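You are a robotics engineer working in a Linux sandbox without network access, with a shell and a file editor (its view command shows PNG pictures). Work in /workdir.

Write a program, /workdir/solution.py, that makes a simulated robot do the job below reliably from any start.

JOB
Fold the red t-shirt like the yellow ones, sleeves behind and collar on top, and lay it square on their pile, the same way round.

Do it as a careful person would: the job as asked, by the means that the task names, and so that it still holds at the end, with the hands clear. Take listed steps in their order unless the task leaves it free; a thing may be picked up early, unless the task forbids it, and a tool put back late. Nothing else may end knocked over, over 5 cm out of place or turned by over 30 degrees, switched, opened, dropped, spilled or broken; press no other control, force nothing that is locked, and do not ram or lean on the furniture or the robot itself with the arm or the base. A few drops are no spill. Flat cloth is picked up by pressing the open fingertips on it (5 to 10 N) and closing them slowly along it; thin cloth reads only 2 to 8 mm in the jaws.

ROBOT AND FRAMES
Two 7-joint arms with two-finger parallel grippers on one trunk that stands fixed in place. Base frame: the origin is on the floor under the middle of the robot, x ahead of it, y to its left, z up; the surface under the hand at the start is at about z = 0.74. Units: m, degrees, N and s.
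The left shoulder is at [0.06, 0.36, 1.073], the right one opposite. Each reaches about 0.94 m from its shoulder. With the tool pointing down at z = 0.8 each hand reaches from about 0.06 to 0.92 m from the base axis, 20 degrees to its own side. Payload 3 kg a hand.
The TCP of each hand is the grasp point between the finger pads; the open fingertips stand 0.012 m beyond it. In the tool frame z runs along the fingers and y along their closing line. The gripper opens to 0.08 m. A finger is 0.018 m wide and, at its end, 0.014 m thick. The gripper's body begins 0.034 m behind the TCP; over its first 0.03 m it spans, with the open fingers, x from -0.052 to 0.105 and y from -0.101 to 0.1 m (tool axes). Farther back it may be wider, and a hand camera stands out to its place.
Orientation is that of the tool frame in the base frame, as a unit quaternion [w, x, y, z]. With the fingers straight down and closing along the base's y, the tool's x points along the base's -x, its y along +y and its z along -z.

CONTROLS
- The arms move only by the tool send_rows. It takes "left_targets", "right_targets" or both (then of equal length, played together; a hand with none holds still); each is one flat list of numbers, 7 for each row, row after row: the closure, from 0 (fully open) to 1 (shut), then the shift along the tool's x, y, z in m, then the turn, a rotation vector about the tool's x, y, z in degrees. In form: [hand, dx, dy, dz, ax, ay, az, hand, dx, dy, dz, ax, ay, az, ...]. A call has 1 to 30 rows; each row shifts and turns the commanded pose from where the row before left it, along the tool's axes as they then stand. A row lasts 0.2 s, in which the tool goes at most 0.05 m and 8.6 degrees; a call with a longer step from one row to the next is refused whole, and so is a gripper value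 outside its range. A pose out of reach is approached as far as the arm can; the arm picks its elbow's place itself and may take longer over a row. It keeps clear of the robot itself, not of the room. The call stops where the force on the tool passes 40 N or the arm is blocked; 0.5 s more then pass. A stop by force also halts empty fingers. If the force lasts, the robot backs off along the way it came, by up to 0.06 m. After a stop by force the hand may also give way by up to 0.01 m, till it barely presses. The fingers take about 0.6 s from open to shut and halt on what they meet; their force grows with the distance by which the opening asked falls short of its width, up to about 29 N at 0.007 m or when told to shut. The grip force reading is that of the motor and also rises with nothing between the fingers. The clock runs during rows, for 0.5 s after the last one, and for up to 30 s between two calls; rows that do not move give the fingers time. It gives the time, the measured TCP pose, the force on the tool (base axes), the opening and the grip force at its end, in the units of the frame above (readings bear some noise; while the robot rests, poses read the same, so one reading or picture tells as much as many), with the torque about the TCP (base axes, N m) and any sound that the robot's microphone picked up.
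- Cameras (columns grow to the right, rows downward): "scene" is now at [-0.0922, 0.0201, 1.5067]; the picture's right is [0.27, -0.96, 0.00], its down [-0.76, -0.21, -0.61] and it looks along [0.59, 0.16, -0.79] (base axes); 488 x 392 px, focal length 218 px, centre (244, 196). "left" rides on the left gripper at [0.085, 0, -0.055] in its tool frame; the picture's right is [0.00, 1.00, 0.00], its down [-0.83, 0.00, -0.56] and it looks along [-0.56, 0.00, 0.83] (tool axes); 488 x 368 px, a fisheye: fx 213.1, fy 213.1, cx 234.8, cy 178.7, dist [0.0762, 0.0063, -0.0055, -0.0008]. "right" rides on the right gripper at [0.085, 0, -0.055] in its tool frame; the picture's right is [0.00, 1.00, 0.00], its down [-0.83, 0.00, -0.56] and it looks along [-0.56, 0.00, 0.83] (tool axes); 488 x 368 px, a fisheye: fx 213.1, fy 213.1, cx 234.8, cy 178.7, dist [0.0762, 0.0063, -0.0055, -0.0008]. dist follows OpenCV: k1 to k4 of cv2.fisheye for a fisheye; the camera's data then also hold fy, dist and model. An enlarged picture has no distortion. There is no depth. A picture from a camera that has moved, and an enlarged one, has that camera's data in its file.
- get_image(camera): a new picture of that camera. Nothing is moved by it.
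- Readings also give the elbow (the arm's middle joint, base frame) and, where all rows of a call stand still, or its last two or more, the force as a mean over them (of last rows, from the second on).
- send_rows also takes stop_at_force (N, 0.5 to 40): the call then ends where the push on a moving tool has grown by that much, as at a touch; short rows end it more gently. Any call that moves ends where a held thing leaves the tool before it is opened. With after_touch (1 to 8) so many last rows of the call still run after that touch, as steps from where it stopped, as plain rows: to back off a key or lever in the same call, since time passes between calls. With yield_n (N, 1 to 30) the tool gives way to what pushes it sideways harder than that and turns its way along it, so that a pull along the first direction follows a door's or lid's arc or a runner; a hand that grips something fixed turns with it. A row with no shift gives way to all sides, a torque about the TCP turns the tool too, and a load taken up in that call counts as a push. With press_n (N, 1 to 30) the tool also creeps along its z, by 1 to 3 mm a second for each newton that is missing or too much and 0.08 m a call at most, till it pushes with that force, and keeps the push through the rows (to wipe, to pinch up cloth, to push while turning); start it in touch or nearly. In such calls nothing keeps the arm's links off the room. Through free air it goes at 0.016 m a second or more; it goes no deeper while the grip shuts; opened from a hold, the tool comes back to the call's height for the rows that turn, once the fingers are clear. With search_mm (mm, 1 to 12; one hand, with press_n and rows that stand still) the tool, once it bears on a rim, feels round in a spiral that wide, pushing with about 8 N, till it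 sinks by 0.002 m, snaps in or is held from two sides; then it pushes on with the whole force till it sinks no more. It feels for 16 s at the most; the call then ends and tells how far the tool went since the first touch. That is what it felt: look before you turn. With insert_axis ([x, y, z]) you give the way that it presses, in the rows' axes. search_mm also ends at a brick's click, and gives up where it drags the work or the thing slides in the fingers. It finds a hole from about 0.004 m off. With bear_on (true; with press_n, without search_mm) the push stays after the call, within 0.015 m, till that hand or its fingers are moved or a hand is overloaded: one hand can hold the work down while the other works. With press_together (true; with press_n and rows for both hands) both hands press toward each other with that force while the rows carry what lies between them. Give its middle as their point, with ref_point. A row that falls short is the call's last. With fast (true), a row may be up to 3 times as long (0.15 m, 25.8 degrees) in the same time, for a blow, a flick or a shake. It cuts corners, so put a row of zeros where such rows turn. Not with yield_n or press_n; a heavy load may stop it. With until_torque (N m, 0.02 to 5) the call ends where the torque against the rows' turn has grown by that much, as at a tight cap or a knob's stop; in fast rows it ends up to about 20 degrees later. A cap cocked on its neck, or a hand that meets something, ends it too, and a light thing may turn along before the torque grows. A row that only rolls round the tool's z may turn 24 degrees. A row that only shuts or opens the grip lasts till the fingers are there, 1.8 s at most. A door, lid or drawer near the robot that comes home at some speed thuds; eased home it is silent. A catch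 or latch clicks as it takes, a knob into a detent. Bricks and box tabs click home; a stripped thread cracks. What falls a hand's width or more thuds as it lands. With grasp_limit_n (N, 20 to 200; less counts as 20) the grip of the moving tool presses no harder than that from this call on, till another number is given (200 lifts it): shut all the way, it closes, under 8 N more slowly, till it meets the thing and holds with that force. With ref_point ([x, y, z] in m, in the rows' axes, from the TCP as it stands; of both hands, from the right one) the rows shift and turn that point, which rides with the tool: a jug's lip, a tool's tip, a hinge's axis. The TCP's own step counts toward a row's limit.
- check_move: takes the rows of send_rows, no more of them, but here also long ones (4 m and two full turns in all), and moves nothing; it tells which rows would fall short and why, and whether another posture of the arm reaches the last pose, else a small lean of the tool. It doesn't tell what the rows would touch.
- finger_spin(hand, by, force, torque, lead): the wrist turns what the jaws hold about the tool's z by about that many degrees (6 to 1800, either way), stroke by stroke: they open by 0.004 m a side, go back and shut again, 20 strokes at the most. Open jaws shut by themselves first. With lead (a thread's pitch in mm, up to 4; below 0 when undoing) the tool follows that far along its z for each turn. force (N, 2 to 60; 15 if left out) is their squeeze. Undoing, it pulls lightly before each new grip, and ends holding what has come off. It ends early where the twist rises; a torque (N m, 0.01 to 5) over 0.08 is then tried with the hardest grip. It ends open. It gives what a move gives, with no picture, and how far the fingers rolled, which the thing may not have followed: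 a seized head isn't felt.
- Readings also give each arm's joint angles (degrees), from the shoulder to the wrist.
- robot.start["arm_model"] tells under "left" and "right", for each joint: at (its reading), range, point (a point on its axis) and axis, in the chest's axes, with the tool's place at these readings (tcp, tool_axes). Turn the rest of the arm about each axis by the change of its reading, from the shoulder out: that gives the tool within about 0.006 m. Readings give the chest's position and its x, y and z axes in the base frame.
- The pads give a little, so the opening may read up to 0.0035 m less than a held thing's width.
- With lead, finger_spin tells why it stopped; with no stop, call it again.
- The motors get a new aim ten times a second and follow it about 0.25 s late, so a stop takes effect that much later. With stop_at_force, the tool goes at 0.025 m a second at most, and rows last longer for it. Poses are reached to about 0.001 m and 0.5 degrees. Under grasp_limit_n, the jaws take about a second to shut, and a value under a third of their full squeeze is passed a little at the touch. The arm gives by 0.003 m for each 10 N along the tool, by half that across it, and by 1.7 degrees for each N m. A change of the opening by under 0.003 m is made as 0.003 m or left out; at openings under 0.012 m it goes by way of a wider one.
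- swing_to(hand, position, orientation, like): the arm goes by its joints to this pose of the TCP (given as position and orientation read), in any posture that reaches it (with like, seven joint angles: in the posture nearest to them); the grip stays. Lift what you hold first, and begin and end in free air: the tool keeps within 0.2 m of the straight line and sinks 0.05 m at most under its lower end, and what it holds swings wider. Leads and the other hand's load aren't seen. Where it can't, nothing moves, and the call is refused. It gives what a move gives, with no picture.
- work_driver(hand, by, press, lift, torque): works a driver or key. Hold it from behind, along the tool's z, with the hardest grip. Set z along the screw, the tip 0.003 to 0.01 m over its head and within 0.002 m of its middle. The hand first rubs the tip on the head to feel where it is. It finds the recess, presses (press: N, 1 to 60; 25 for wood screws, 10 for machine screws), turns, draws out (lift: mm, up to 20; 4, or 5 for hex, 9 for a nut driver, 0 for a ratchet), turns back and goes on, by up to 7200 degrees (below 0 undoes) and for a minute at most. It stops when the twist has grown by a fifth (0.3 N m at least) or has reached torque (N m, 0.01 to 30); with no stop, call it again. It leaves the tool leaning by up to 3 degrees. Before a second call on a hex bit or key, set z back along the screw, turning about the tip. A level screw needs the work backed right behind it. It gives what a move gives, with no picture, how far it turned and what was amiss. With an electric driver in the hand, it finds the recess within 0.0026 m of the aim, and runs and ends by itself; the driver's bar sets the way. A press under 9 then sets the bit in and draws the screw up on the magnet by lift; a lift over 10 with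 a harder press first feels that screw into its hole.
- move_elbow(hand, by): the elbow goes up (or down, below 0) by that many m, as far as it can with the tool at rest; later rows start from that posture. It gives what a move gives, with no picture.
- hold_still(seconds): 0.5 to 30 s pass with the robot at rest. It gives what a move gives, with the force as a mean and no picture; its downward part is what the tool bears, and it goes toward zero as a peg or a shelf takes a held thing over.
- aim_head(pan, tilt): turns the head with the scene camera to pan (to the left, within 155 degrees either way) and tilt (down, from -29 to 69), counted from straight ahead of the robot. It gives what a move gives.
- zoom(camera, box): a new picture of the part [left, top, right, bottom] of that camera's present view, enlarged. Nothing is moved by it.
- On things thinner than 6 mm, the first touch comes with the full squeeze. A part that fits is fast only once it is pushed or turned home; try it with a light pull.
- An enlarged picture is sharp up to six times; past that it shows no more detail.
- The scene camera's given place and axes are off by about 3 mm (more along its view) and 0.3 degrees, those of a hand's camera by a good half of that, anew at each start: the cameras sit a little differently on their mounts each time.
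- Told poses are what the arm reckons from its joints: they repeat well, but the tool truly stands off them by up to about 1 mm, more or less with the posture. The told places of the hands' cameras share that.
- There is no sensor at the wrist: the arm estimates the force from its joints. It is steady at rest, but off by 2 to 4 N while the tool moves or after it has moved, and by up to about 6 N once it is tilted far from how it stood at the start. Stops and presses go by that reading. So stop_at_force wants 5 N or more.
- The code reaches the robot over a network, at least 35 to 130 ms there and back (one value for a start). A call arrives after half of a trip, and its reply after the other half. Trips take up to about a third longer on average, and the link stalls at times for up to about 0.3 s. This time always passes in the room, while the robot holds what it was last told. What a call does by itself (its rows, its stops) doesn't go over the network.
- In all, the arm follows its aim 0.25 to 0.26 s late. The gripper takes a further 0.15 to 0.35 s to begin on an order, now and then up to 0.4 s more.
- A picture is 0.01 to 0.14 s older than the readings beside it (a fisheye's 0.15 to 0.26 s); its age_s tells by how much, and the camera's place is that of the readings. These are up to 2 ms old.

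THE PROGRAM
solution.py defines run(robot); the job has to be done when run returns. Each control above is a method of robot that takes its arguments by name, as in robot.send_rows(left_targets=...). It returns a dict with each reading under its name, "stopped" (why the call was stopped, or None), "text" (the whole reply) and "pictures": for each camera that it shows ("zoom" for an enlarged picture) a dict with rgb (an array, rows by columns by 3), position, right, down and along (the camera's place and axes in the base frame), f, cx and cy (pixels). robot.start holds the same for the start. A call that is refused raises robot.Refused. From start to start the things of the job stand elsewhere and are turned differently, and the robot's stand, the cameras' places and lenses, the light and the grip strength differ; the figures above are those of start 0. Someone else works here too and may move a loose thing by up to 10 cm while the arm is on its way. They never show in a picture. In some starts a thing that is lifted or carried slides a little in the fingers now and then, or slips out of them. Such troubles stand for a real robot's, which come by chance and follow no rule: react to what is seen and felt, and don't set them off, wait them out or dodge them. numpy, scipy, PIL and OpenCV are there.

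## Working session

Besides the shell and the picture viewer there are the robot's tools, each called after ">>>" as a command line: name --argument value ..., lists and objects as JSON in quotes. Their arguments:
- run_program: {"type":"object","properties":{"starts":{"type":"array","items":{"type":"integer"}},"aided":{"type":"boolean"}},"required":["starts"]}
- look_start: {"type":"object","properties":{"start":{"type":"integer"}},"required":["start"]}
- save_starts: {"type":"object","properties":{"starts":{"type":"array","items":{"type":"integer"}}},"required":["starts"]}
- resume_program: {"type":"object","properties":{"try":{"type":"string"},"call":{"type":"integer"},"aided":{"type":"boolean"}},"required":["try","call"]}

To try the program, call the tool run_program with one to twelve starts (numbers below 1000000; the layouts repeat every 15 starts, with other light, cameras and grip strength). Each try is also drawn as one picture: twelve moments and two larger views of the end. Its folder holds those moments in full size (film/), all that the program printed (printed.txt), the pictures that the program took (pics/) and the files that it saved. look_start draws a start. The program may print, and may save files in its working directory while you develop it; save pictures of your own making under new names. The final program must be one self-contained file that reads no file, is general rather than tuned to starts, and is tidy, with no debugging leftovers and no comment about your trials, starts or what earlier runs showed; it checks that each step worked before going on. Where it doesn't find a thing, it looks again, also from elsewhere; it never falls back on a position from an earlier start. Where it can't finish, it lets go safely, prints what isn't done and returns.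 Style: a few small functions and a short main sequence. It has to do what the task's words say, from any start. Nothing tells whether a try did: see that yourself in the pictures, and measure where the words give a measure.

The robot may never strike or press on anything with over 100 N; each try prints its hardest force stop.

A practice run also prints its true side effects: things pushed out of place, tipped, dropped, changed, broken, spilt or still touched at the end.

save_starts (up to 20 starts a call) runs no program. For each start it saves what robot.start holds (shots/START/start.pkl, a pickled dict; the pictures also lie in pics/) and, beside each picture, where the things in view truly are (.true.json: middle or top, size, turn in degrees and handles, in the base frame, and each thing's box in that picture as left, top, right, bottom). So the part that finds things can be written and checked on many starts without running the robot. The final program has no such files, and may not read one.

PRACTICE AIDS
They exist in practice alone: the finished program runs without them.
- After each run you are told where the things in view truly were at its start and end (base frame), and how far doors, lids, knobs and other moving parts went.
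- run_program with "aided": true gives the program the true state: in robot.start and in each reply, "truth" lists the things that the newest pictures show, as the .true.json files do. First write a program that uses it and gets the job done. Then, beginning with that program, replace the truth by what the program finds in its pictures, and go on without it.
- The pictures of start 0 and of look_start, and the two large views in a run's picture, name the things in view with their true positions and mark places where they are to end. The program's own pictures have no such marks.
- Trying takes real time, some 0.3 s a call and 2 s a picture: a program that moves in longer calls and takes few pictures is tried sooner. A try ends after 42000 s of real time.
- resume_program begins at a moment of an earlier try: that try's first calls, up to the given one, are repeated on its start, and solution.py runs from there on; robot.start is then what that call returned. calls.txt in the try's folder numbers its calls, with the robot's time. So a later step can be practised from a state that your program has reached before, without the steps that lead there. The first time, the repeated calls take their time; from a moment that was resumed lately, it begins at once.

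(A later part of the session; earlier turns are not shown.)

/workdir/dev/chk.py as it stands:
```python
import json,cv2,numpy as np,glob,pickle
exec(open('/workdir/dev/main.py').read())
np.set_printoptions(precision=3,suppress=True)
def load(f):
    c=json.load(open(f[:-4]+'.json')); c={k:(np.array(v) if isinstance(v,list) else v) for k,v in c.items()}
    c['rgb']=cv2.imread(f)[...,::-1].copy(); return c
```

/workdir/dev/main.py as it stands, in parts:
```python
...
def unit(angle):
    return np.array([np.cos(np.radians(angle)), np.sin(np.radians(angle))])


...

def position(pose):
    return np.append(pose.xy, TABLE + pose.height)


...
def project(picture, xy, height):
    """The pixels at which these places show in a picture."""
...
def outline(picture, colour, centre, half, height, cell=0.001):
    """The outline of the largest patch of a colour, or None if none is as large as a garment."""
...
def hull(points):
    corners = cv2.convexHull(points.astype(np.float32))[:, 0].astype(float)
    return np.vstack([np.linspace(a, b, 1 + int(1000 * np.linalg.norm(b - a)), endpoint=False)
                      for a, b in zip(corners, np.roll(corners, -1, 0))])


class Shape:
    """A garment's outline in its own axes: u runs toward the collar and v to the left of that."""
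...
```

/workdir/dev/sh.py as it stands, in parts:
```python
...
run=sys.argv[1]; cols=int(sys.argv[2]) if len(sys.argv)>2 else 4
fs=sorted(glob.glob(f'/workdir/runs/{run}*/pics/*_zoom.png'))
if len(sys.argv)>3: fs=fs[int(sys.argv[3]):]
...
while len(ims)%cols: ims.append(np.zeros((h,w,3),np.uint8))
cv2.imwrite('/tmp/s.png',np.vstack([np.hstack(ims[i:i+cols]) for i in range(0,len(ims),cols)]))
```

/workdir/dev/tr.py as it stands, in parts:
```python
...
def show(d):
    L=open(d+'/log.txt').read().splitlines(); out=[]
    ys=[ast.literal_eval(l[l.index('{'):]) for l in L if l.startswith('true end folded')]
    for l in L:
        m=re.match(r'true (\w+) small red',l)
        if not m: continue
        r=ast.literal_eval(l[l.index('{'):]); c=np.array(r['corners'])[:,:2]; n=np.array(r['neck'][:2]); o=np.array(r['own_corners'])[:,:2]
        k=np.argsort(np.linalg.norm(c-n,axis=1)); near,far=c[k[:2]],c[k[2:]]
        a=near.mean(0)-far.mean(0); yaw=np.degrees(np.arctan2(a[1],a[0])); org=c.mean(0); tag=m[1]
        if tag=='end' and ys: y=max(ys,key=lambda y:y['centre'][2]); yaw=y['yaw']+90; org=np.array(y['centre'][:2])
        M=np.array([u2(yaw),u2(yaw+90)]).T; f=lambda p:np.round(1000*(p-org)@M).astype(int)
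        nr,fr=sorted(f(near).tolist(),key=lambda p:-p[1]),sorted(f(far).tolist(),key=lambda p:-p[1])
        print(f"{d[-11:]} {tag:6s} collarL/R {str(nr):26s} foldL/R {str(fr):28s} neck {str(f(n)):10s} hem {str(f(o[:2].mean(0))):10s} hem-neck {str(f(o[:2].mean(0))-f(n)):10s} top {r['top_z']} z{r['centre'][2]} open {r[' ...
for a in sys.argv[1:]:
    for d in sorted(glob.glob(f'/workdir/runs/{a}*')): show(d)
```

>>> run_program --starts '[45,59,60,56,55,47,49,54,50,52,48,57]' --aided true

```text
start 45: the program ran to its end; ended at 133 s after 87 calls; force stops 0; side effects: none; picture: runs/014_start45/film.png
truly, at the start (base frame, m): small red t-shirt middle [0.537, 0.089, 0.742], its own corners (two of the hem, then the upper outer ends) [[0.328, -0.105, 0.742], [0.287, 0.225, 0.742], [0.62, 0.354, 0.743], [0.682, -0.147, 0.743]], the middle of its top edge [0.738, 0.114, 0.742], 100% lying open; folded yellow t-shirt middle [0.556, -0.37, 0.771], turned -105.0 degrees; folded yellow t-shirt middle [0.566, -0.37, 0.75], turned -107.0 degrees
truly, at the end (base frame, m): small red t-shirt middle [0.552, -0.374, 0.794], its own corners (two of the hem, then the upper outer ends) [[0.65, -0.373, 0.796], [0.629, -0.429, 0.791], [0.594, -0.333, 0.805], [0.565, -0.291, 0.794]], the middle of its top edge [0.655, -0.411, 0.787], 27% lying open; folded yellow t-shirt middle [0.556, -0.37, 0.771], turned -105.0 degrees; folded yellow t-shirt middle [0.566, -0.37, 0.75], turned -107.0 degrees
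truly, parts that move: small spray bottle trigger turns from 0 (shut) to 20 (open) degrees: -0 at the start, -0 to -0 on the way, -0 at the end

start 59: the program ran to its end; ended at 146 s after 88 calls; force stops 0; side effects: none; picture: runs/014_start59/film.png
truly, at the start (base frame, m): small red t-shirt middle [0.52, 0.033, 0.742], its own corners (two of the hem, then the upper outer ends) [[0.283, -0.126, 0.742], [0.294, 0.206, 0.742], [0.643, 0.281, 0.743], [0.627, -0.223, 0.743]], the middle of its top edge [0.723, 0.026, 0.742], 100% lying open; folded yellow t-shirt middle [0.564, -0.439, 0.771], turned -111.0 degrees; folded yellow t-shirt middle [0.574, -0.436, 0.75], turned -114.0 degrees
truly, at the end (base frame, m): small red t-shirt middle [0.55, -0.45, 0.793], its own corners (two of the hem, then the upper outer ends) [[0.639, -0.47, 0.792], [0.607, -0.512, 0.79], [0.601, -0.42, 0.804], [0.604, -0.39, 0.793]], the middle of its top edge [0.654, -0.503, 0.783], 28% lying open; folded yellow t-shirt middle [0.564, -0.439, 0.771], turned -111.0 degrees; folded yellow t-shirt middle [0.574, -0.436, 0.75], turned -114.0 degrees; small spray bottle trigger middle [0.915, -0.581, 0.92], turned to -0.0 degrees (shut 0.0, open 20.0)
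truly, parts that move: small spray bottle trigger turns from 0 (shut) to 20 (open) degrees: -0 at the start, -0 to -0 on the way, -0 at the end
Not done: the folded shirt doesn't lie square on the pile

start 60: the program ran to its end; ended at 142 s after 87 calls; force stops 0; side effects: none; picture: runs/014_start60/film.png
truly, at the start (base frame, m): small red t-shirt middle [0.537, 0.089, 0.742], its own corners (two of the hem, then the upper outer ends) [[0.328, -0.105, 0.742], [0.287, 0.225, 0.742], [0.62, 0.354, 0.743], [0.682, -0.147, 0.743]], the middle of its top edge [0.738, 0.114, 0.742], 100% lying open; folded yellow t-shirt middle [0.556, -0.37, 0.771], turned -105.0 degrees; folded yellow t-shirt middle [0.566, -0.37, 0.75], turned -107.0 degrees
truly, at the end (base frame, m): small red t-shirt middle [0.56, -0.37, 0.794], its own corners (two of the hem, then the upper outer ends) [[0.648, -0.383, 0.791], [0.627, -0.428, 0.79], [0.601, -0.333, 0.807], [0.59, -0.296, 0.793]], the middle of its top edge [0.665, -0.41, 0.781], 28% lying open; folded yellow t-shirt middle [0.556, -0.37, 0.771], turned -105.0 degrees; folded yellow t-shirt middle [0.566, -0.37, 0.75], turned -107.0 degrees
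truly, parts that move: small spray bottle trigger turns from 0 (shut) to 20 (open) degrees: -0 at the start, -0 to -0 on the way, -0 at the end

start 56: the program ran to its end; ended at 148 s after 87 calls; force stops 0; side effects: none; picture: runs/014_start56/film.png
truly, at the start (base frame, m): small red t-shirt middle [0.506, 0.029, 0.742], its own corners (two of the hem, then the upper outer ends) [[0.253, -0.102, 0.742], [0.301, 0.228, 0.742], [0.656, 0.262, 0.743], [0.583, -0.237, 0.743]], the middle of its top edge [0.707, 0.0, 0.742], 100% lying open; folded yellow t-shirt middle [0.439, -0.442, 0.771], turned -121.0 degrees; folded yellow t-shirt middle [0.448, -0.44, 0.75], turned -124.0 degrees
truly, at the end (base frame, m): small red t-shirt middle [0.43, -0.441, 0.794], its own corners (two of the hem, then the upper outer ends) [[0.529, -0.475, 0.791], [0.479, -0.513, 0.798], [0.481, -0.43, 0.811], [0.468, -0.412, 0.79]], the middle of its top edge [0.516, -0.509, 0.783], 28% lying open; folded yellow t-shirt middle [0.439, -0.442, 0.771], turned -121.0 degrees; folded yellow t-shirt middle [0.448, -0.44, 0.75], turned -124.0 degrees; small spray bottle trigger middle [0.915, -0.631, 0.92], turned to -0.0 degrees (shut 0.0, open 20.0)
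truly, parts that move: small spray bottle trigger turns from 0 (shut) to 20 (open) degrees: -0 at the start, -0 to -0 on the way, -0 at the end

start 55: the program ran to its end; ended at 139 s after 87 calls; force stops 0; side effects: none; picture: runs/014_start55/film.png
truly, at the start (base frame, m): small red t-shirt middle [0.539, -0.004, 0.742], its own corners (two of the hem, then the upper outer ends) [[0.301, -0.161, 0.742], [0.315, 0.172, 0.742], [0.665, 0.243, 0.743], [0.643, -0.261, 0.743]], the middle of its top edge [0.742, -0.013, 0.742], 100% lying open; folded yellow t-shirt middle [0.395, -0.374, 0.771], turned -108.0 degrees; folded yellow t-shirt middle [0.404, -0.372, 0.75], turned -111.0 degrees
truly, at the end (base frame, m): small red t-shirt middle [0.385, -0.368, 0.794], its own corners (two of the hem, then the upper outer ends) [[0.467, -0.372, 0.795], [0.441, -0.428, 0.789], [0.431, -0.335, 0.808], [0.428, -0.305, 0.792]], the middle of its top edge [0.49, -0.413, 0.783], 28% lying open; folded yellow t-shirt middle [0.395, -0.374, 0.771], turned -108.0 degrees; folded yellow t-shirt middle [0.404, -0.372, 0.75], turned -111.0 degrees
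truly, parts that move: small spray bottle trigger turns from 0 (shut) to 20 (open) degrees: -0 at the start, -0 to -0 on the way, -0 at the end

start 47: the program ran to its end; ended at 137 s after 86 calls; force stops 0; side effects: none; picture: runs/014_start47/film.png
truly, at the start (base frame, m): small red t-shirt middle [0.553, -0.068, 0.742], its own corners (two of the hem, then the upper outer ends) [[0.325, -0.238, 0.742], [0.319, 0.095, 0.742], [0.663, 0.187, 0.743], [0.672, -0.318, 0.743]], the middle of its top edge [0.756, -0.064, 0.742], 100% lying open; folded yellow t-shirt middle [0.497, -0.513, 0.771], turned -85.0 degrees; folded yellow t-shirt middle [0.509, -0.505, 0.75], turned -87.0 degrees
truly, at the end (base frame, m): small red t-shirt middle [0.483, -0.515, 0.795], its own corners (two of the hem, then the upper outer ends) [[0.575, -0.483, 0.791], [0.572, -0.533, 0.794], [0.511, -0.488, 0.81], [0.495, -0.477, 0.793]], the middle of its top edge [0.591, -0.51, 0.787], 27% lying open; folded yellow t-shirt middle [0.497, -0.513, 0.771], turned -85.0 degrees; folded yellow t-shirt middle [0.509, -0.505, 0.75], turned -87.0 degrees
truly, parts that move: small spray bottle trigger turns from 0 (shut) to 20 (open) degrees: -0 at the start, -0 to -0 on the way, -0 at the end

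start 49: the program ran to its end; ended at 149 s after 87 calls; force stops 0; side effects: none; picture: runs/014_start49/film.png
truly, at the start (base frame, m): small red t-shirt middle [0.522, 0.0, 0.742], its own corners (two of the hem, then the upper outer ends) [[0.264, -0.121, 0.742], [0.325, 0.206, 0.742], [0.681, 0.227, 0.743], [0.589, -0.269, 0.743]], the middle of its top edge [0.721, -0.037, 0.742], 100% lying open; folded yellow t-shirt middle [0.432, -0.544, 0.771], turned -83.0 degrees; folded yellow t-shirt middle [0.443, -0.534, 0.75], turned -86.0 degrees
truly, at the end (base frame, m): small red t-shirt middle [0.418, -0.548, 0.795], its own corners (two of the hem, then the upper outer ends) [[0.509, -0.518, 0.791], [0.503, -0.573, 0.79], [0.443, -0.491, 0.796], [0.427, -0.578, 0.791]], the middle of its top edge [0.53, -0.535, 0.783], 27% lying open; folded yellow t-shirt middle [0.432, -0.544, 0.771], turned -83.0 degrees; folded yellow t-shirt middle [0.443, -0.535, 0.75], turned -86.0 degrees
truly, parts that move: small spray bottle trigger turns from 0 (shut) to 20 (open) degrees: -0 at the start, -0 to -0 on the way, -0 at the end

start 54: the program ran to its end; ended at 137 s after 86 calls; force stops 0; side effects: none; picture: runs/014_start54/film.png
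truly, at the start (base frame, m): small red t-shirt middle [0.536, -0.095, 0.742], its own corners (two of the hem, then the upper outer ends) [[0.307, -0.265, 0.742], [0.302, 0.068, 0.742], [0.647, 0.159, 0.743], [0.654, -0.346, 0.743]], the middle of its top edge [0.739, -0.092, 0.742], 100% lying open; folded yellow t-shirt middle [0.455, -0.49, 0.771], turned -66.0 degrees; folded yellow t-shirt middle [0.462, -0.483, 0.75], turned -68.0 degrees
truly, at the end (base frame, m): small red t-shirt middle [0.442, -0.504, 0.795], its own corners (two of the hem, then the upper outer ends) [[0.513, -0.428, 0.791], [0.528, -0.493, 0.796], [0.448, -0.445, 0.808], [0.418, -0.508, 0.789]], the middle of its top edge [0.543, -0.455, 0.783], 28% lying open; folded yellow t-shirt middle [0.455, -0.49, 0.771], turned -66.0 degrees; folded yellow t-shirt middle [0.462, -0.483, 0.75], turned -68.0 degrees

start 50: the program ran to its end; ended at 139 s after 87 calls; force stops 0; side effects: none; picture: runs/014_start50/film.png
truly, at the start (base frame, m): small red t-shirt middle [0.526, -0.022, 0.742], its own corners (two of the hem, then the upper outer ends) [[0.31, -0.209, 0.742], [0.281, 0.123, 0.742], [0.618, 0.239, 0.743], [0.663, -0.263, 0.743]], the middle of its top edge [0.728, -0.004, 0.742], 100% lying open; folded yellow t-shirt middle [0.569, -0.475, 0.771], turned -80.0 degrees; folded yellow t-shirt middle [0.58, -0.463, 0.75], turned -83.0 degrees
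truly, at the end (base frame, m): small red t-shirt middle [0.557, -0.477, 0.793], its own corners (two of the hem, then the upper outer ends) [[0.639, -0.424, 0.792], [0.642, -0.489, 0.789], [0.584, -0.434, 0.803], [0.561, -0.398, 0.791]], the middle of its top edge [0.673, -0.462, 0.783], 29% lying open; folded yellow t-shirt middle [0.569, -0.475, 0.771], turned -80.0 degrees; folded yellow t-shirt middle [0.58, -0.463, 0.75], turned -83.0 degrees; small spray bottle trigger middle [0.915, -0.631, 0.92], turned to -0.0 degrees (shut 0.0, open 20.0)
truly, parts that move: small spray bottle trigger turns from 0 (shut) to 20 (open) degrees: -0 at the start, -0 to -0 on the way, -0 at the end

start 52: the program ran to its end; ended at 148 s after 86 calls; force stops 0; side effects: none; picture: runs/014_start52/film.png
truly, at the start (base frame, m): small red t-shirt middle [0.547, -0.022, 0.742], its own corners (two of the hem, then the upper outer ends) [[0.4, -0.267, 0.742], [0.268, 0.038, 0.742], [0.552, 0.255, 0.743], [0.752, -0.208, 0.743]], the middle of its top edge [0.733, 0.058, 0.742], 100% lying open; folded yellow t-shirt middle [0.44, -0.491, 0.771], turned -66.0 degrees; folded yellow t-shirt middle [0.447, -0.485, 0.75], turned -68.0 degrees
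truly, at the end (base frame, m): small red t-shirt middle [0.427, -0.497, 0.794], its own corners (two of the hem, then the upper outer ends) [[0.498, -0.432, 0.791], [0.524, -0.502, 0.79], [0.432, -0.443, 0.808], [0.454, -0.483, 0.786]], the middle of its top edge [0.533, -0.456, 0.783], 28% lying open; folded yellow t-shirt middle [0.44, -0.491, 0.771], turned -66.0 degrees; folded yellow t-shirt middle [0.447, -0.485, 0.75], turned -68.0 degrees

start 48: the program ran to its end; ended at 143 s after 86 calls; force stops 0; side effects: none; picture: runs/014_start48/film.png
truly, at the start (base frame, m): small red t-shirt middle [0.502, 0.029, 0.742], its own corners (two of the hem, then the upper outer ends) [[0.297, -0.17, 0.742], [0.249, 0.16, 0.742], [0.579, 0.296, 0.743], [0.653, -0.204, 0.743]], the middle of its top edge [0.703, 0.059, 0.742], 100% lying open; folded yellow t-shirt middle [0.522, -0.341, 0.771], turned -80.0 degrees; folded yellow t-shirt middle [0.532, -0.329, 0.75], turned -82.0 degrees; small spray bottle trigger middle [0.915, -0.581, 0.92], turned to -0.0 degrees (shut 0.0, open 20.0)
truly, at the end (base frame, m): small red t-shirt middle [0.515, -0.345, 0.793], its own corners (two of the hem, then the upper outer ends) [[0.586, -0.309, 0.79], [0.586, -0.374, 0.796], [0.557, -0.305, 0.797], [0.556, -0.378, 0.795]], the middle of its top edge [0.634, -0.333, 0.783], 29% lying open; folded yellow t-shirt middle [0.522, -0.341, 0.771], turned -80.0 degrees; folded yellow t-shirt middle [0.532, -0.329, 0.75], turned -82.0 degrees
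truly, parts that move: small spray bottle trigger turns from 0 (shut) to 20 (open) degrees: -0 at the start, -0 to -0 on the way, -0 at the end

start 57: the program ran to its end; ended at 149 s after 93 calls; force stops 0; side effects: none; picture: runs/014_start57/film.png
truly, at the start (base frame, m): small red t-shirt middle [0.599, 0.054, 0.742], its own corners (two of the hem, then the upper outer ends) [[0.374, -0.12, 0.742], [0.362, 0.213, 0.742], [0.705, 0.311, 0.743], [0.722, -0.194, 0.743]], the middle of its top edge [0.802, 0.062, 0.742], 100% lying open; folded yellow t-shirt middle [0.431, -0.437, 0.771], turned -79.0 degrees; folded yellow t-shirt middle [0.442, -0.425, 0.75], turned -81.0 degrees
truly, at the end (base frame, m): small red t-shirt middle [0.414, -0.447, 0.794], its own corners (two of the hem, then the upper outer ends) [[0.494, -0.4, 0.791], [0.49, -0.459, 0.794], [0.45, -0.402, 0.802], [0.386, -0.416, 0.791]], the middle of its top edge [0.529, -0.426, 0.783], 28% lying open; folded yellow t-shirt middle [0.431, -0.437, 0.771], turned -79.0 degrees; folded yellow t-shirt middle [0.442, -0.425, 0.75], turned -81.0 degrees
```

```bash
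cd /workdir; python3 dev/tr.py 014 | cut -c5-; for d in runs/014*; do echo "== $d $(grep -h '^variant' $d/log.txt | cut -c1-10) $(grep -h '^layout' $d/log.txt | cut -c1-10)"; grep -E "^(pinch \((0.0|0.0[01].?|0.00.), 0.0.*0.005,|pinch \(-|bundle|staged|on pile|fold_over F)" $d/log.txt | cut -c1-150; grep FAILED $d/log.txt | tail -n +2 | cut -c1-250; done
```

```text
start45 strip  collarL/R [[213, 85], [214, -85]]    foldL/R [[-213, 88], [-214, -88]]    neck [218  -3]  hem [-209   -5] hem-neck [-427   -2] top 0.763 z0.747 open 0.53
start45 folded collarL/R [[92, 83], [100, -83]]     foldL/R [[-96, 91], [-95, -91]]      neck [104   0]  hem [81 -8]    hem-neck [-23  -8]  top 0.786 z0.755 open 0.27
start45 staged collarL/R [[95, 79], [99, -79]]      foldL/R [[-100, 91], [-94, -91]]     neck [102   0]  hem [80 -3]    hem-neck [-22  -3]  top 0.783 z0.754 open 0.26
start45 end    collarL/R [[103, 84], [98, -98]]     foldL/R [[-90, 82], [-101, -86]]     neck [106 -14]  hem [89 -8]    hem-neck [-17   6]  top 0.823 z0.794 open 0.27
start47 strip  collarL/R [[212, 88], [211, -88]]    foldL/R [[-211, 85], [-212, -85]]    neck [219  -2]  hem [-206    6] hem-neck [-425    8] top 0.788 z0.748 open 0.52
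start47 folded collarL/R [[102, 91], [90, -91]]     foldL/R [[-95, 88], [-97, -88]]      neck [110   3]  hem [89 -5]    hem-neck [-21  -8]  top 0.787 z0.755 open 0.26
start47 staged collarL/R [[101, 85], [97, -85]]     foldL/R [[-95, 88], [-104, -88]]     neck [104  -3]  hem [ 83 -13]  hem-neck [-21 -10]  top 0.779 z0.754 open 0.26
start47 end    collarL/R [[85, 92], [87, -96]]      foldL/R [[-112, 78], [-107, -91]]    neck [94 -5]    hem [77 -2]    hem-neck [-17   3]  top 0.821 z0.795 open 0.27
start48 strip  collarL/R [[212, 89], [212, -89]]    foldL/R [[-213, 85], [-211, -85]]    neck [219   1]  hem [-204   -2] hem-neck [-423   -3] top 0.773 z0.747 open 0.54
start48 folded collarL/R [[107, 87], [107, -87]]    foldL/R [[-106, 94], [-107, -94]]    neck [118   3]  hem [63 -9]    hem-neck [-55 -12]  top 0.774 z0.752 open 0.29
start48 staged collarL/R [[109, 89], [104, -89]]    foldL/R [[-107, 94], [-106, -94]]    neck [117   2]  hem [65 -9]    hem-neck [-52 -11]  top 0.773 z0.752 open 0.29
start48 end    collarL/R [[106, 84], [94, -101]]    foldL/R [[-106, 94], [-114, -84]]    neck [112 -12]  hem [ 63 -12]  hem-neck [-49   0]  top 0.815 z0.793 open 0.29
start49 strip  collarL/R [[216, 81], [213, -81]]    foldL/R [[-215, 82], [-215, -82]]    neck [218  -1]  hem [-207   -3] hem-neck [-425   -2] top 0.771 z0.747 open 0.52
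start49 folded collarL/R [[100, 79], [105, -79]]    foldL/R [[-105, 83], [-100, -83]]    neck [108   6]  hem [74 -9]    hem-neck [-34 -15]  top 0.782 z0.755 open 0.27
start49 staged collarL/R [[101, 80], [104, -80]]    foldL/R [[-104, 82], [-100, -82]]    neck [107   5]  hem [ 76 -10]  hem-neck [-31 -15]  top 0.78 z0.754 open 0.27
start49 end    collarL/R [[86, 84], [96, -89]]      foldL/R [[-109, 77], [-112, -89]]    neck [98 -3]    hem [ 73 -11]  hem-neck [-25  -8]  top 0.821 z0.795 open 0.27
start50 strip  collarL/R [[214, 89], [207, -89]]    foldL/R [[-210, 88], [-211, -88]]    neck [221  -1]  hem [-206   -2] hem-neck [-427   -1] top 0.769 z0.747 open 0.55
start50 folded collarL/R [[94, 88], [111, -88]]     foldL/R [[-102, 93], [-103, -93]]    neck [114   0]  hem [ 81 -11]  hem-neck [-33 -11]  top 0.779 z0.753 open 0.29
start50 staged collarL/R [[95, 86], [109, -86]]     foldL/R [[-103, 93], [-102, -93]]    neck [117  -2]  hem [82 -5]    hem-neck [-35  -3]  top 0.774 z0.752 open 0.29
start50 end    collarL/R [[83, 96], [94, -100]]     foldL/R [[-114, 90], [-113, -83]]    neck [105  -5]  hem [74  6]    hem-neck [-31  11]  top 0.815 z0.793 open 0.29
start52 strip  collarL/R [[212, 82], [216, -82]]    foldL/R [[-216, 92], [-212, -92]]    neck [216   0]  hem [-209   21] hem-neck [-425   21] top 0.787 z0.748 open 0.54
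start52 folded collarL/R [[104, 80], [105, -80]]    foldL/R [[-103, 89], [-106, -89]]    neck [111   4]  hem [ 79 -14]  hem-neck [-32 -18]  top 0.777 z0.754 open 0.28
start52 staged collarL/R [[104, 81], [104, -81]]    foldL/R [[-104, 88], [-105, -88]]    neck [111   3]  hem [ 81 -13]  hem-neck [-30 -16]  top 0.775 z0.753 open 0.28
start52 end    collarL/R [[81, 98], [93, -92]]      foldL/R [[-114, 81], [-110, -90]]    neck [99 -6]    hem [75 -7]    hem-neck [-24  -1]  top 0.817 z0.794 open 0.28
start54 strip  collarL/R [[218, 86], [206, -86]]    foldL/R [[-212, 88], [-211, -88]]    neck [219   4]  hem [-205   -9] hem-neck [-424  -13] top 0.782 z0.747 open 0.53
start54 folded collarL/R [[94, 79], [102, -79]]     foldL/R [[-98, 93], [-98, -93]]      neck [107  -7]  hem [78 -3]    hem-neck [-29   4]  top 0.784 z0.755 open 0.27
start54 staged collarL/R [[94, 79], [102, -79]]     foldL/R [[-98, 93], [-98, -93]]      neck [107  -8]  hem [78 -3]    hem-neck [-29   5]  top 0.783 z0.754 open 0.27
start54 end    collarL/R [[81, 91], [99, -81]]      foldL/R [[-118, 70], [-105, -110]]   neck [95 -4]    hem [72  0]    hem-neck [-23   4]  top 0.823 z0.795 open 0.28
start55 strip  collarL/R [[212, 89], [213, -89]]    foldL/R [[-214, 85], [-211, -85]]    neck [220   1]  hem [-205   -7] hem-neck [-425   -8] top 0.777 z0.747 open 0.54
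start55 folded collarL/R [[99, 80], [109, -80]]     foldL/R [[-104, 94], [-103, -94]]    neck [107   3]  hem [ 66 -10]  hem-neck [-41 -13]  top 0.777 z0.754 open 0.28
start55 staged collarL/R [[101, 81], [105, -81]]    foldL/R [[-103, 94], [-103, -94]]    neck [107   3]  hem [66 -7]    hem-neck [-41 -10]  top 0.775 z0.753 open 0.28
start55 end    collarL/R [[100, 84], [95, -92]]     foldL/R [[-104, 96], [-114, -85]]    neck [102  -8]  hem [64 -6]    hem-neck [-38   2]  top 0.816 z0.794 open 0.28
start56 strip  collarL/R [[214, 90], [210, -90]]    foldL/R [[-210, 89], [-213, -89]]    neck [219   0]  hem [-206   -4] hem-neck [-425   -4] top 0.78 z0.748 open 0.54
start56 folded collarL/R [[101, 82], [103, -82]]    foldL/R [[-106, 93], [-98, -93]]     neck [104   2]  hem [80 -1]    hem-neck [-24  -3]  top 0.78 z0.754 open 0.28
start56 staged collarL/R [[103, 83], [101, -83]]    foldL/R [[-106, 93], [-98, -93]]     neck [106  -1]  hem [80 -3]    hem-neck [-26  -2]  top 0.777 z0.753 open 0.28
start56 end    collarL/R [[105, 75], [86, -104]]    foldL/R [[-97, 92], [-111, -85]]     neck [101 -18]  hem [ 82 -11]  hem-neck [-19   7]  top 0.817 z0.794 open 0.28
start57 strip  collarL/R [[216, 81], [211, -81]]    foldL/R [[-213, 88], [-214, -88]]    neck [217   0]  hem [-206   -7] hem-neck [-423   -7] top 0.773 z0.748 open 0.53
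start57 folded collarL/R [[103, 77], [108, -77]]    foldL/R [[-106, 89], [-105, -89]]    neck [109   3]  hem [71  1]    hem-neck [-38  -2]  top 0.78 z0.755 open 0.28
start57 staged collarL/R [[101, 74], [109, -74]]    foldL/R [[-103, 88], [-107, -88]]    neck [107   1]  hem [69  1]    hem-neck [-38   0]  top 0.778 z0.754 open 0.27
start57 end    collarL/R [[90, 77], [94, -91]]      foldL/R [[-114, 77], [-113, -96]]    neck [98 -8]    hem [61 -4]    hem-neck [-37   4]  top 0.817 z0.794 open 0.28
start59 strip  collarL/R [[214, 90], [206, -90]]    foldL/R [[-212, 84], [-209, -84]]    neck [220   0]  hem [-205   -1] hem-neck [-425   -1] top 0.777 z0.747 open 0.53
start59 folded collarL/R [[103, 85], [103, -85]]    foldL/R [[-101, 93], [-106, -93]]    neck [110  -2]  hem [ 71 -14]  hem-neck [-39 -12]  top 0.777 z0.753 open 0.28
start59 staged collarL/R [[101, 88], [100, -88]]    foldL/R [[-98, 92], [-103, -92]]     neck [111  -6]  hem [74 -9]    hem-neck [-37  -3]  top 0.778 z0.753 open 0.28
start59 end    collarL/R [[99, 71], [90, -113]]     foldL/R [[-101, 78], [-112, -101]]   neck [107 -27]  hem [ 74 -27]  hem-neck [-33   0]  top 0.818 z0.793 open 0.28
start60 strip  collarL/R [[212, 89], [212, -89]]    foldL/R [[-213, 84], [-211, -84]]    neck [219   2]  hem [-208   -5] hem-neck [-427   -7] top 0.765 z0.747 open 0.53
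start60 folded collarL/R [[92, 85], [107, -85]]     foldL/R [[-103, 87], [-95, -87]]     neck [104  -1]  hem [ 76 -13]  hem-neck [-28 -12]  top 0.786 z0.754 open 0.27
start60 staged collarL/R [[94, 85], [101, -85]]     foldL/R [[-103, 91], [-92, -91]]     neck [102  -4]  hem [ 74 -10]  hem-neck [-28  -6]  top 0.784 z0.753 open 0.27
start60 end    collarL/R [[116, 83], [107, -97]]    foldL/R [[-84, 99], [-104, -85]]     neck [116 -10]  hem [ 88 -13]  hem-neck [-28  -3]  top 0.819 z0.794 open 0.28
== runs/014_start45 variant 0  layout 0 [
pinch (0.006, 0.034, 0.005, 7) {'left': (2.2, 30, [4.0, 6.0]), 'right': (2.5, 8, [6.0, -4.0])} 
bundle mid=[0.4499 0.085 ] yaw=186.5 L=0.236 W=0.184 from above mid=[0.4446 0.0858] yaw=188.6 L=0.230 W=0.188
staged mid=[ 0.8005 -0.1644] yaw=22.2 L=0.224 W=0.184 about 19
pinch (-0.006, 0.05, 0.008, 9) {'right': (6.7, 26, [-0.0, -5.0])} 
on pile mid=[ 0.5565 -0.3771] yaw=-16.1 L=0.222 W=0.190
== runs/014_start47 variant 0  layout 2 [
pinch (0.006, 0.034, 0.005, 7) {'left': (5.4, 23, [5.0, 5.0]), 'right': (2.4, 14, [5.0, -5.0])} 
bundle mid=[ 0.4965 -0.0714] yaw=184.0 L=0.233 W=0.190 from above mid=[ 0.4888 -0.0699] yaw=183.9 L=0.222 W=0.187
staged mid=[ 0.7566 -0.2954] yaw=12.6 L=0.231 W=0.187 about 6
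pinch (-0.006, 0.05, 0.008, 9) {'right': (5.4, 25, [-1.0, -5.0])} 
on pile mid=[ 0.4946 -0.5171] yaw=6.8 L=0.228 W=0.196
== runs/014_start48 variant 2  layout 3 [
pinch (0.0, 0.04, 0.005, 10) {'left': (4.8, 40, [4.0, 6.0]), 'right': (4.2, 39, [6.0, -4.0])} 
bundle mid=[0.4664 0.0192] yaw=189.2 L=0.248 W=0.192 from above mid=[0.4649 0.0176] yaw=190.4 L=0.238 W=0.191
staged mid=[ 0.752  -0.1075] yaw=15.2 L=0.236 W=0.190 about 11
pinch (-0.006, 0.05, 0.008, 9) {'right': (5.7, 38, [-1.0, -5.0])} 
on pile mid=[ 0.5272 -0.3463] yaw=7.7 L=0.236 W=0.194
== runs/014_start49 variant 1  layout 4 [
pinch (0.004, 0.044, 0.005, 8) {'left': (5.6, 24, [6.0, 4.0]), 'right': (3.5, 9, [4.0, -6.0])} 
bundle mid=[0.4852 0.0116] yaw=172.6 L=0.241 W=0.191 from above mid=[0.4748 0.0137] yaw=171.8 L=0.231 W=0.191
staged mid=[ 0.6755 -0.3178] yaw=8.1 L=0.227 W=0.189 about 8
pinch (-0.006, 0.05, 0.008, 9) {'right': (7.2, 15, [-1.0, -5.0])} 
on pile mid=[ 0.4298 -0.5456] yaw=6.9 L=0.223 W=0.190
== runs/014_start50 variant 3  layout 5 [
pinch (0.01, 0.044, 0.005, 10) {'left': (8.8, 8, [5.0, 5.0]), 'right': (3.8, 40, [5.0, -5.0])} 
bundle mid=[ 0.478 -0.027] yaw=189.0 L=0.241 W=0.193 from above mid=[ 0.4765 -0.0314] yaw=189.7 L=0.234 W=0.196
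staged mid=[ 0.7934 -0.2447] yaw=21.2 L=0.233 W=0.193 about 10
pinch (-0.006, 0.05, 0.008, 9) {'right': (5.6, 30, [-0.0, -5.0])} 
on pile mid=[ 0.5664 -0.4808] yaw=9.7 L=0.231 W=0.201
== runs/014_start52 variant 1  layout 7 [
pinch (0.004, 0.044, 0.005, 8) {'left': (5.6, 20, [3.0, 7.0]), 'right': (3.2, 28, [7.0, -3.0])} 
bundle mid=[ 0.4757 -0.045 ] yaw=201.9 L=0.233 W=0.196 from above mid=[ 0.4735 -0.0414] yaw=202.0 L=0.228 W=0.193
staged mid=[ 0.6014 -0.2093] yaw=28.7 L=0.231 W=0.191 about 25
pinch (-0.006, 0.05, 0.008, 9) {'right': (6.8, 23, [0.0, -5.0])} 
on pile mid=[ 0.4352 -0.4928] yaw=25.9 L=0.231 W=0.197
== runs/014_start54 variant 2  layout 9 [
pinch (0.0, 0.04, 0.005, 10) {'left': (6.2, 23, [5.0, 5.0]), 'right': (2.8, 10, [5.0, -5.0])} 
bundle mid=[ 0.464  -0.1007] yaw=183.8 L=0.239 W=0.197 from above mid=[ 0.4602 -0.0998] yaw=185.8 L=0.224 W=0.195
staged mid=[ 0.6177 -0.2152] yaw=28.9 L=0.226 W=0.193 about 25
pinch (-0.006, 0.05, 0.008, 9) {'right': (7.1, 24, [0.0, -5.0])} 
on pile mid=[ 0.4511 -0.5003] yaw=29.3 L=0.228 W=0.199
== runs/014_start55 variant 3  layout 10 
pinch (0.01, 0.044, 0.005, 10) {'left': (5.9, 21, [5.0, 5.0]), 'right': (4.0, 33, [5.0, -5.0])} 
bundle mid=[ 0.4805 -0.003 ] yaw=179.9 L=0.243 W=0.190 from above mid=[ 0.4829 -0.006 ] yaw=179.1 L=0.235 W=0.191
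staged mid=[ 0.7016 -0.2676] yaw=-13.8 L=0.232 W=0.191 about -17
pinch (-0.006, 0.05, 0.008, 9) {'right': (5.6, 22, [16.0, -20.0])} 
on pile mid=[ 0.3936 -0.3748] yaw=-20.7 L=0.230 W=0.195
== runs/014_start56 variant 2  layout 11 
pinch (0.0, 0.04, 0.005, 10) {'left': (6.4, 16, [6.0, 4.0]), 'right': (5.9, 14, [4.0, -6.0])} 
bundle mid=[0.4947 0.0304] yaw=175.2 L=0.237 W=0.189 from above mid=[0.4835 0.0235] yaw=175.3 L=0.230 W=0.188
staged mid=[ 0.7831 -0.4183] yaw=-27.3 L=0.227 W=0.192 about -31
pinch (-0.006, 0.05, 0.008, 9) {'right': (7.9, 15, [11.0, -22.0])} 
on pile mid=[ 0.4385 -0.4502] yaw=-36.8 L=0.225 W=0.193
== runs/014_start57 variant 3  layout 12 
fold_over False
pinch (0.01, 0.044, 0.005, 10) {'left': (5.0, 40, [5.0, 5.0]), 'right': (2.9, 14, [5.0, -5.0])} 
bundle mid=[0.4692 0.0497] yaw=180.5 L=0.250 W=0.186 from above mid=[0.4667 0.0502] yaw=180.6 L=0.233 W=0.185
staged mid=[ 0.6468 -0.2012] yaw=17.4 L=0.231 W=0.183 about 11
pinch (-0.006, 0.05, 0.008, 9) {'right': (6.5, 41, [5.0, -6.0])} 
on pile mid=[ 0.4249 -0.4485] yaw=11.1 L=0.232 W=0.192
== runs/014_start59 variant 1  layout 14 
pinch (0.004, 0.044, 0.005, 8) {'left': (4.8, 43, [5.0, 5.0]), 'right': (7.0, 22, [5.0, -5.0])} 
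bundle mid=[0.4861 0.0373] yaw=181.4 L=0.241 W=0.193 from above mid=[0.4863 0.0329] yaw=180.7 L=0.236 W=0.194
staged mid=[ 0.8157 -0.2402] yaw=26.0 L=0.230 W=0.189 about 21
pinch (-0.006, 0.05, 0.008, 9) {'right': (6.2, 29, [0.0, -5.0])} 
on pile mid=[ 0.5571 -0.456 ] yaw=-24.0 L=0.235 W=0.196
== runs/014_start60 variant 0  layout 0 [
pinch (0.006, 0.034, 0.005, 7) {'left': (4.1, 45, [4.0, 6.0]), 'right': (2.6, 9, [6.0, -4.0])} 
bundle mid=[0.4466 0.0872] yaw=187.9 L=0.236 W=0.188 from above mid=[0.4458 0.0889] yaw=188.4 L=0.232 W=0.189
staged mid=[ 0.803  -0.1662] yaw=23.9 L=0.228 W=0.189 about 21
pinch (-0.006, 0.05, 0.008, 9) {'right': (7.0, 24, [-0.0, -5.0])} 
on pile mid=[ 0.5684 -0.376 ] yaw=-19.7 L=0.227 W=0.192
```

```bash
cd /workdir; cat > dev/ends.py <<'EOF'
"""Top view of the end state in the top yellow shirt's frame, with extents."""
import sys,glob,json,ast,cv2,numpy as np,os
exec(open('/workdir/dev/chk.py').read())
def zs(d):
    fs=sorted(glob.glob(d+'/pics/*_zoom.png')); return [(f,json.load(open(f[:-4]+'.json'))['position'][2]) for f in fs]
ims=[]; sc=[]
for a in sys.argv[1:]:
  for d in sorted(glob.glob(f'/workdir/runs/{a}*')):
    L=open(d+'/log.txt').read().splitlines() if os.path.exists(d+'/log.txt') else []
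    ys=[ast.literal_eval(l[l.index('{'):]) for l in L if l.startswith('true end folded')]
    if not ys: print(d,'no end'); continue
    y=max(ys,key=lambda y:y['centre'][2]); yaw=y['yaw']+90; c=np.array(y['centre'][:2]); M=np.array([unit(yaw),unit(yaw+90)])
    Z=zs(d); f=[f for f,z in Z if 0.97<z<1.4][-1]; P=load(f)
    t=np.arange(0.16,-0.16,-0.0008); U,V=np.meshgrid(t,t,indexing='ij'); xy=c+np.dstack([U,V])@M
    px=project(P,xy,0.05).astype(np.float32); im=cv2.remap(P['rgb'],px,None,cv2.INTER_LINEAR)[...,::-1].copy()
    im=np.clip(im*(150/np.percentile(im[...,2],60)),0,255).astype(np.uint8)
    k=lambda u,v:(int((0.16-v)/0.0008),int((0.16-u)/0.0008))
    cv2.rectangle(im,k(.1145,.0945),k(-.1145,-.0945),(255,255,255),1); cv2.putText(im,d[-11:],(4,16),0,0.55,(255,255,255),1); ims.append(im)
    q=1000*(outline(P,'red',c,0.2,0.05)-c)@M.T
    e=np.array([q[:,0].min()+114.5,q[:,0].max()-114.5,q[:,1].min()+94.5,q[:,1].max()-94.5])
    print(d[-11:],'edges fold/collar/right/left',e.round().astype(int),'size',np.ptp(q,axis=0).round(),'yaw',round(Shape(hull(q/1000),0).yaw,1))
    s=[f for f,z in Z if z>1.4][-1]; s=cv2.imread(s); kk=min(400/s.shape[1],330/s.shape[0]); s=cv2.resize(s,None,fx=kk,fy=kk,interpolation=cv2.INTER_AREA); cc=np.zeros((330,400,3),np.uint8); cc[:s.shape[0],:s.shape[1]]=s; cv2.putText(cc,d[-11:],(4,16),0,0.55,(255,255,255),1); sc.append(cc)
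def sheet(ims,out,cols=4):
    while len(ims)%cols: ims.append(np.zeros_like(ims[0]))
    cv2.imwrite(out,np.vstack([np.hstack(ims[i:i+cols]) for i in range(0,len(ims),cols)]))
sheet(ims,'/tmp/s.png'); sheet(sc,'/tmp/t.png')
EOF
python3 dev/ends.py 014
```

```text
014_start45 edges fold/collar/right/left [ 6  0 -8 -7] size [223. 190.] yaw -1.3
014_start47 edges fold/collar/right/left [ 0 -3 -7  2] size [226. 198.] yaw 1.9
014_start48 edges fold/collar/right/left [ -1   7 -10  -1] size [238. 198.] yaw -2.4
014_start49 edges fold/collar/right/left [ 0 -5 -2 -1] size [223. 190.] yaw -0.1
014_start50 edges fold/collar/right/left [ -4  -3 -11   1] size [230. 201.] yaw -0.1
014_start52 edges fold/collar/right/left [-4 -3 -3  6] size [230. 198.] yaw 1.9
014_start54 edges fold/collar/right/left [-10  -9 -18  -1] size [230. 206.] yaw 5.3
014_start55 edges fold/collar/right/left [-4  2 -4  5] size [235. 198.] yaw -2.6
014_start56 edges fold/collar/right/left [  0   5 -12  -2] size [234. 199.] yaw -5.7
014_start57 edges fold/collar/right/left [ -9  -8 -11  -9] size [230. 191.] yaw 0.1
014_start59 edges fold/collar/right/left [ -6   4 -23 -14] size [238. 198.] yaw -3.0
014_start60 edges fold/collar/right/left [ 9 15 -5  5] size [235. 199.] yaw -4.7
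```

View /tmp/s.png

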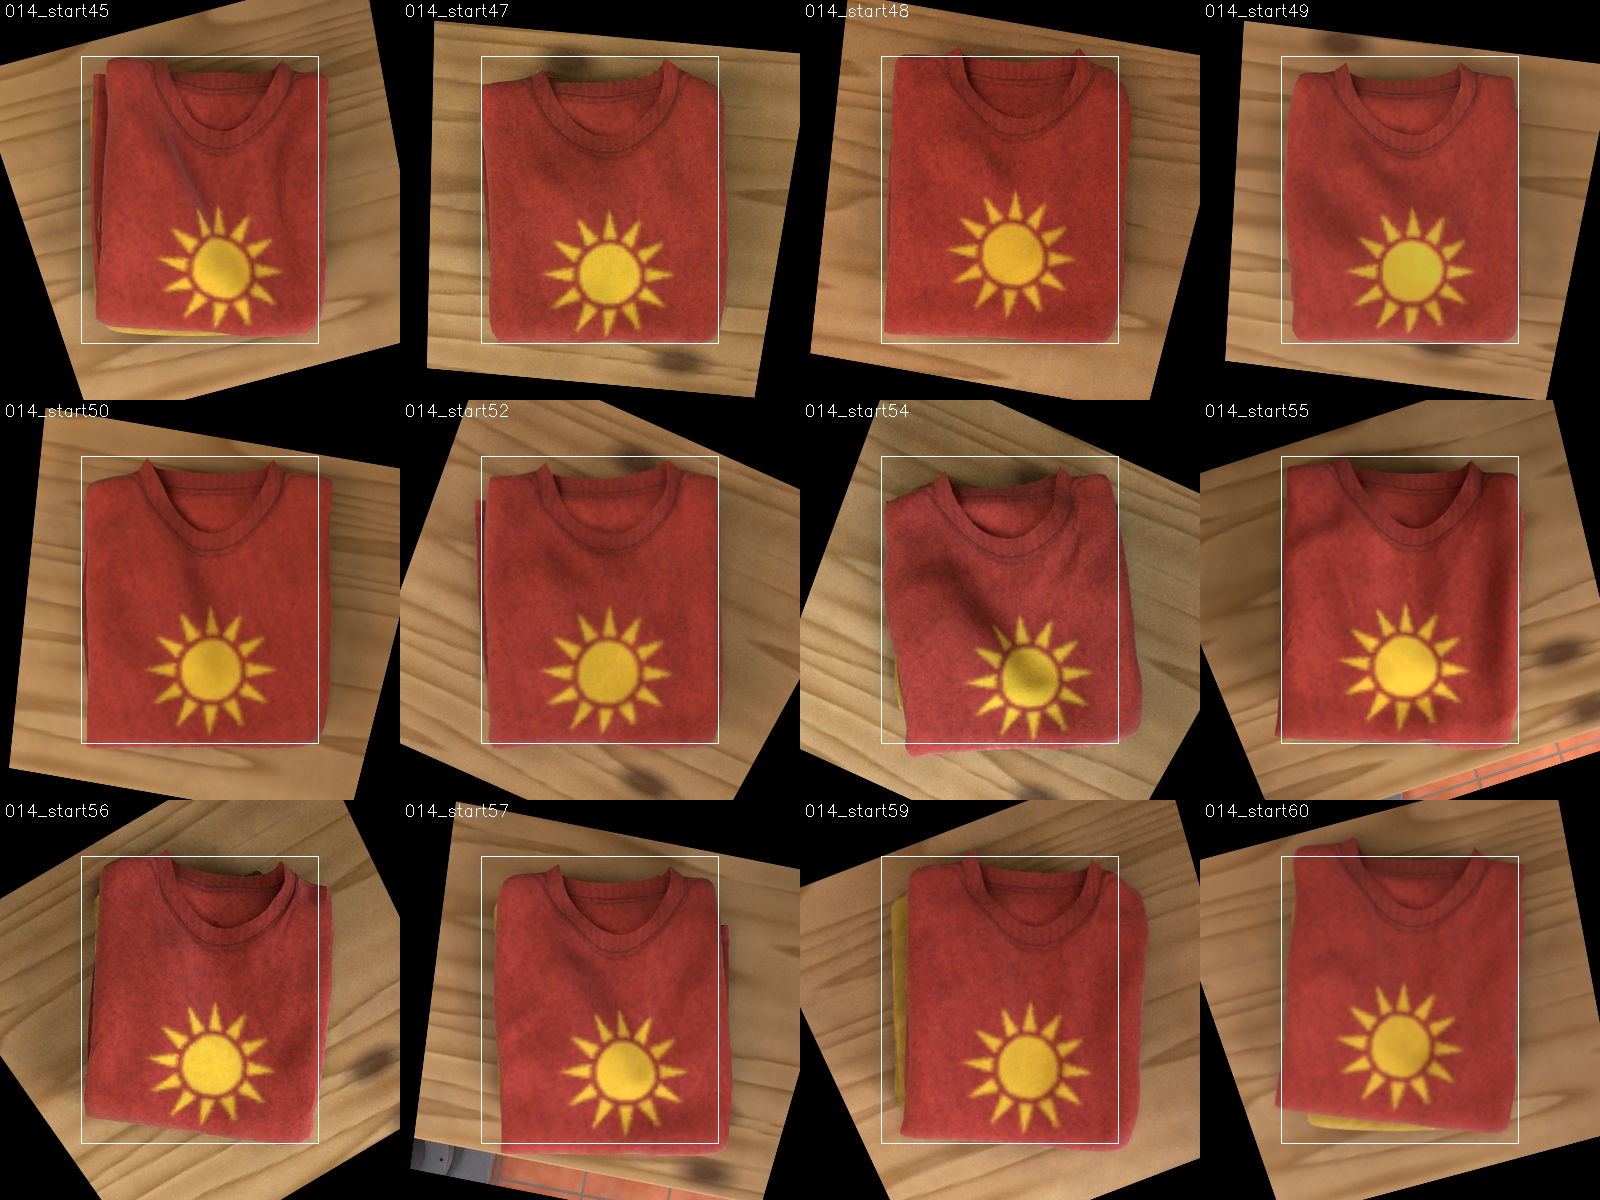

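View /tmp/t.png

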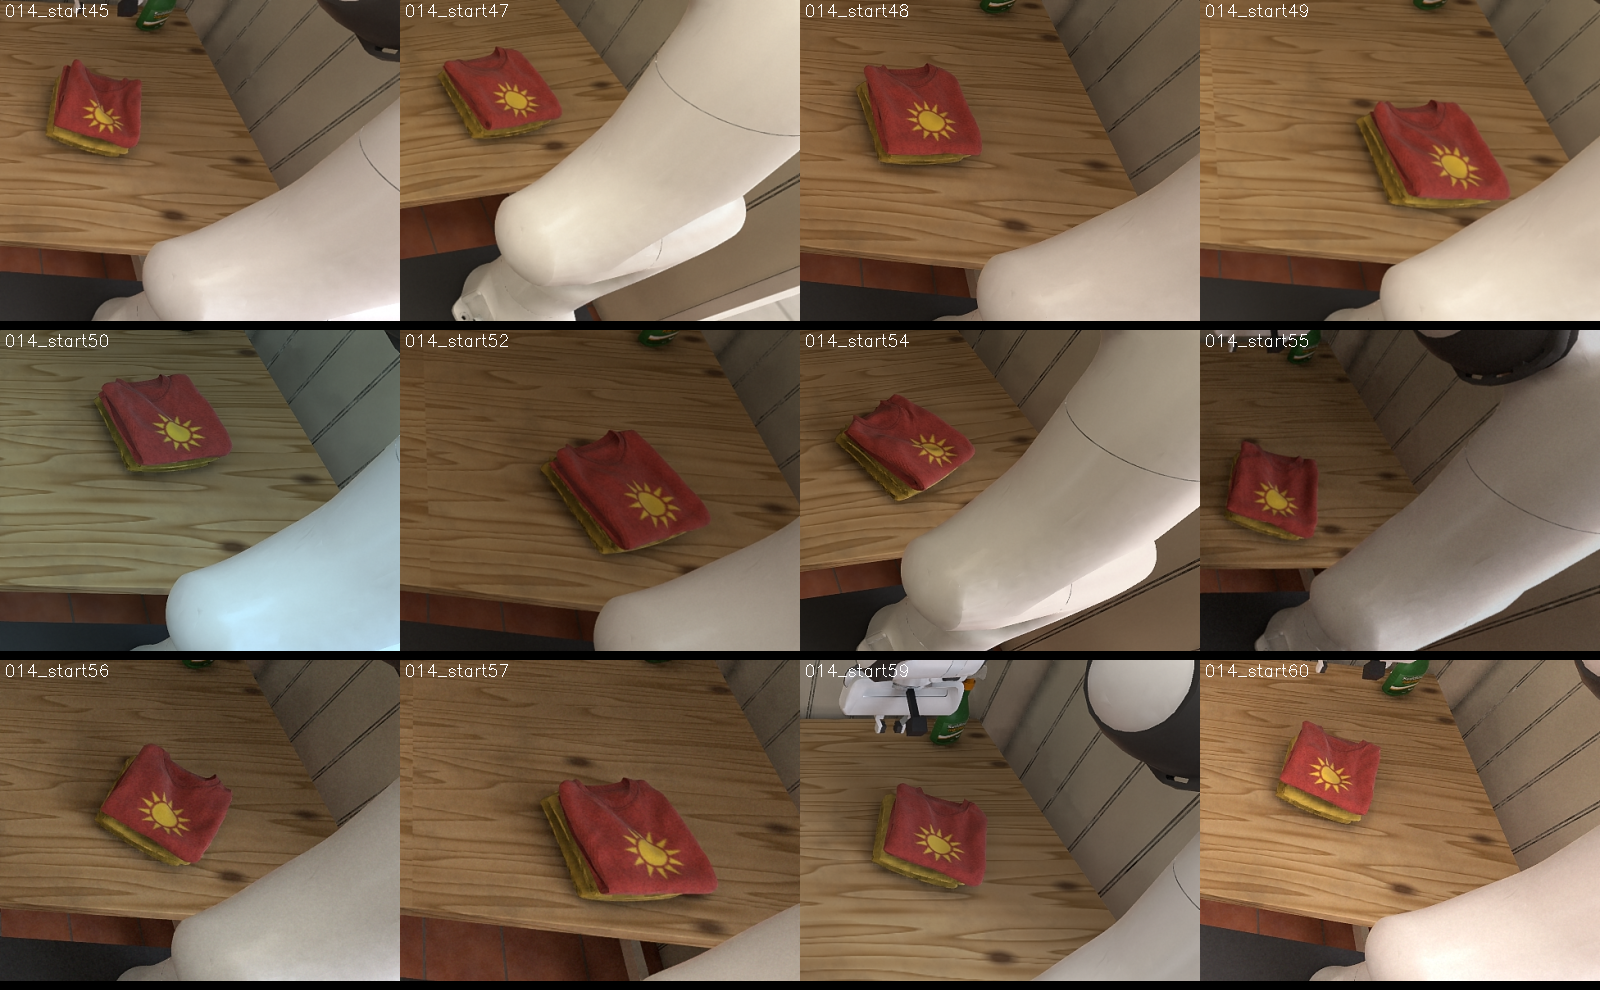

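>>> save_starts --starts '[200,201,202,203,204,205,206,207,208,209,210,211,212,213,214,215,216,217,218,219]'

```text
shots/200: start.pkl, pics/000_scene.true.json, pics/000_right.true.json, pics/000_left.true.json
shots/201: start.pkl, pics/000_scene.true.json, pics/000_right.true.json, pics/000_left.true.json
shots/202: start.pkl, pics/000_scene.true.json, pics/000_right.true.json, pics/000_left.true.json
shots/203: start.pkl, pics/000_scene.true.json, pics/000_right.true.json, pics/000_left.true.json
shots/204: start.pkl, pics/000_scene.true.json, pics/000_right.true.json, pics/000_left.true.json
shots/205: start.pkl, pics/000_scene.true.json, pics/000_right.true.json, pics/000_left.true.json
shots/206: start.pkl, pics/000_scene.true.json, pics/000_right.true.json, pics/000_left.true.json
shots/207: start.pkl, pics/000_scene.true.json, pics/000_right.true.json, pics/000_left.true.json
shots/208: start.pkl, pics/000_scene.true.json, pics/000_right.true.json, pics/000_left.true.json
shots/209: start.pkl, pics/000_scene.true.json, pics/000_right.true.json, pics/000_left.true.json
shots/210: start.pkl, pics/000_scene.true.json, pics/000_right.true.json, pics/000_left.true.json
shots/211: start.pkl, pics/000_scene.true.json, pics/000_right.true.json, pics/000_left.true.json
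shots/212: start.pkl, pics/000_scene.true.json, pics/000_right.true.json, pics/000_left.true.json
shots/213: start.pkl, pics/000_scene.true.json, pics/000_right.true.json, pics/000_left.true.json
shots/214: start.pkl, pics/000_scene.true.json, pics/000_right.true.json, pics/000_left.true.json
shots/215: start.pkl, pics/000_scene.true.json, pics/000_right.true.json, pics/000_left.true.json
shots/216: start.pkl, pics/000_scene.true.json, pics/000_right.true.json, pics/000_left.true.json
shots/217: start.pkl, pics/000_scene.true.json, pics/000_right.true.json, pics/000_left.true.json
shots/218: start.pkl, pics/000_scene.true.json, pics/000_right.true.json, pics/000_left.true.json
shots/219: start.pkl, pics/000_scene.true.json, pics/000_right.true.json, pics/000_left.true.json
```

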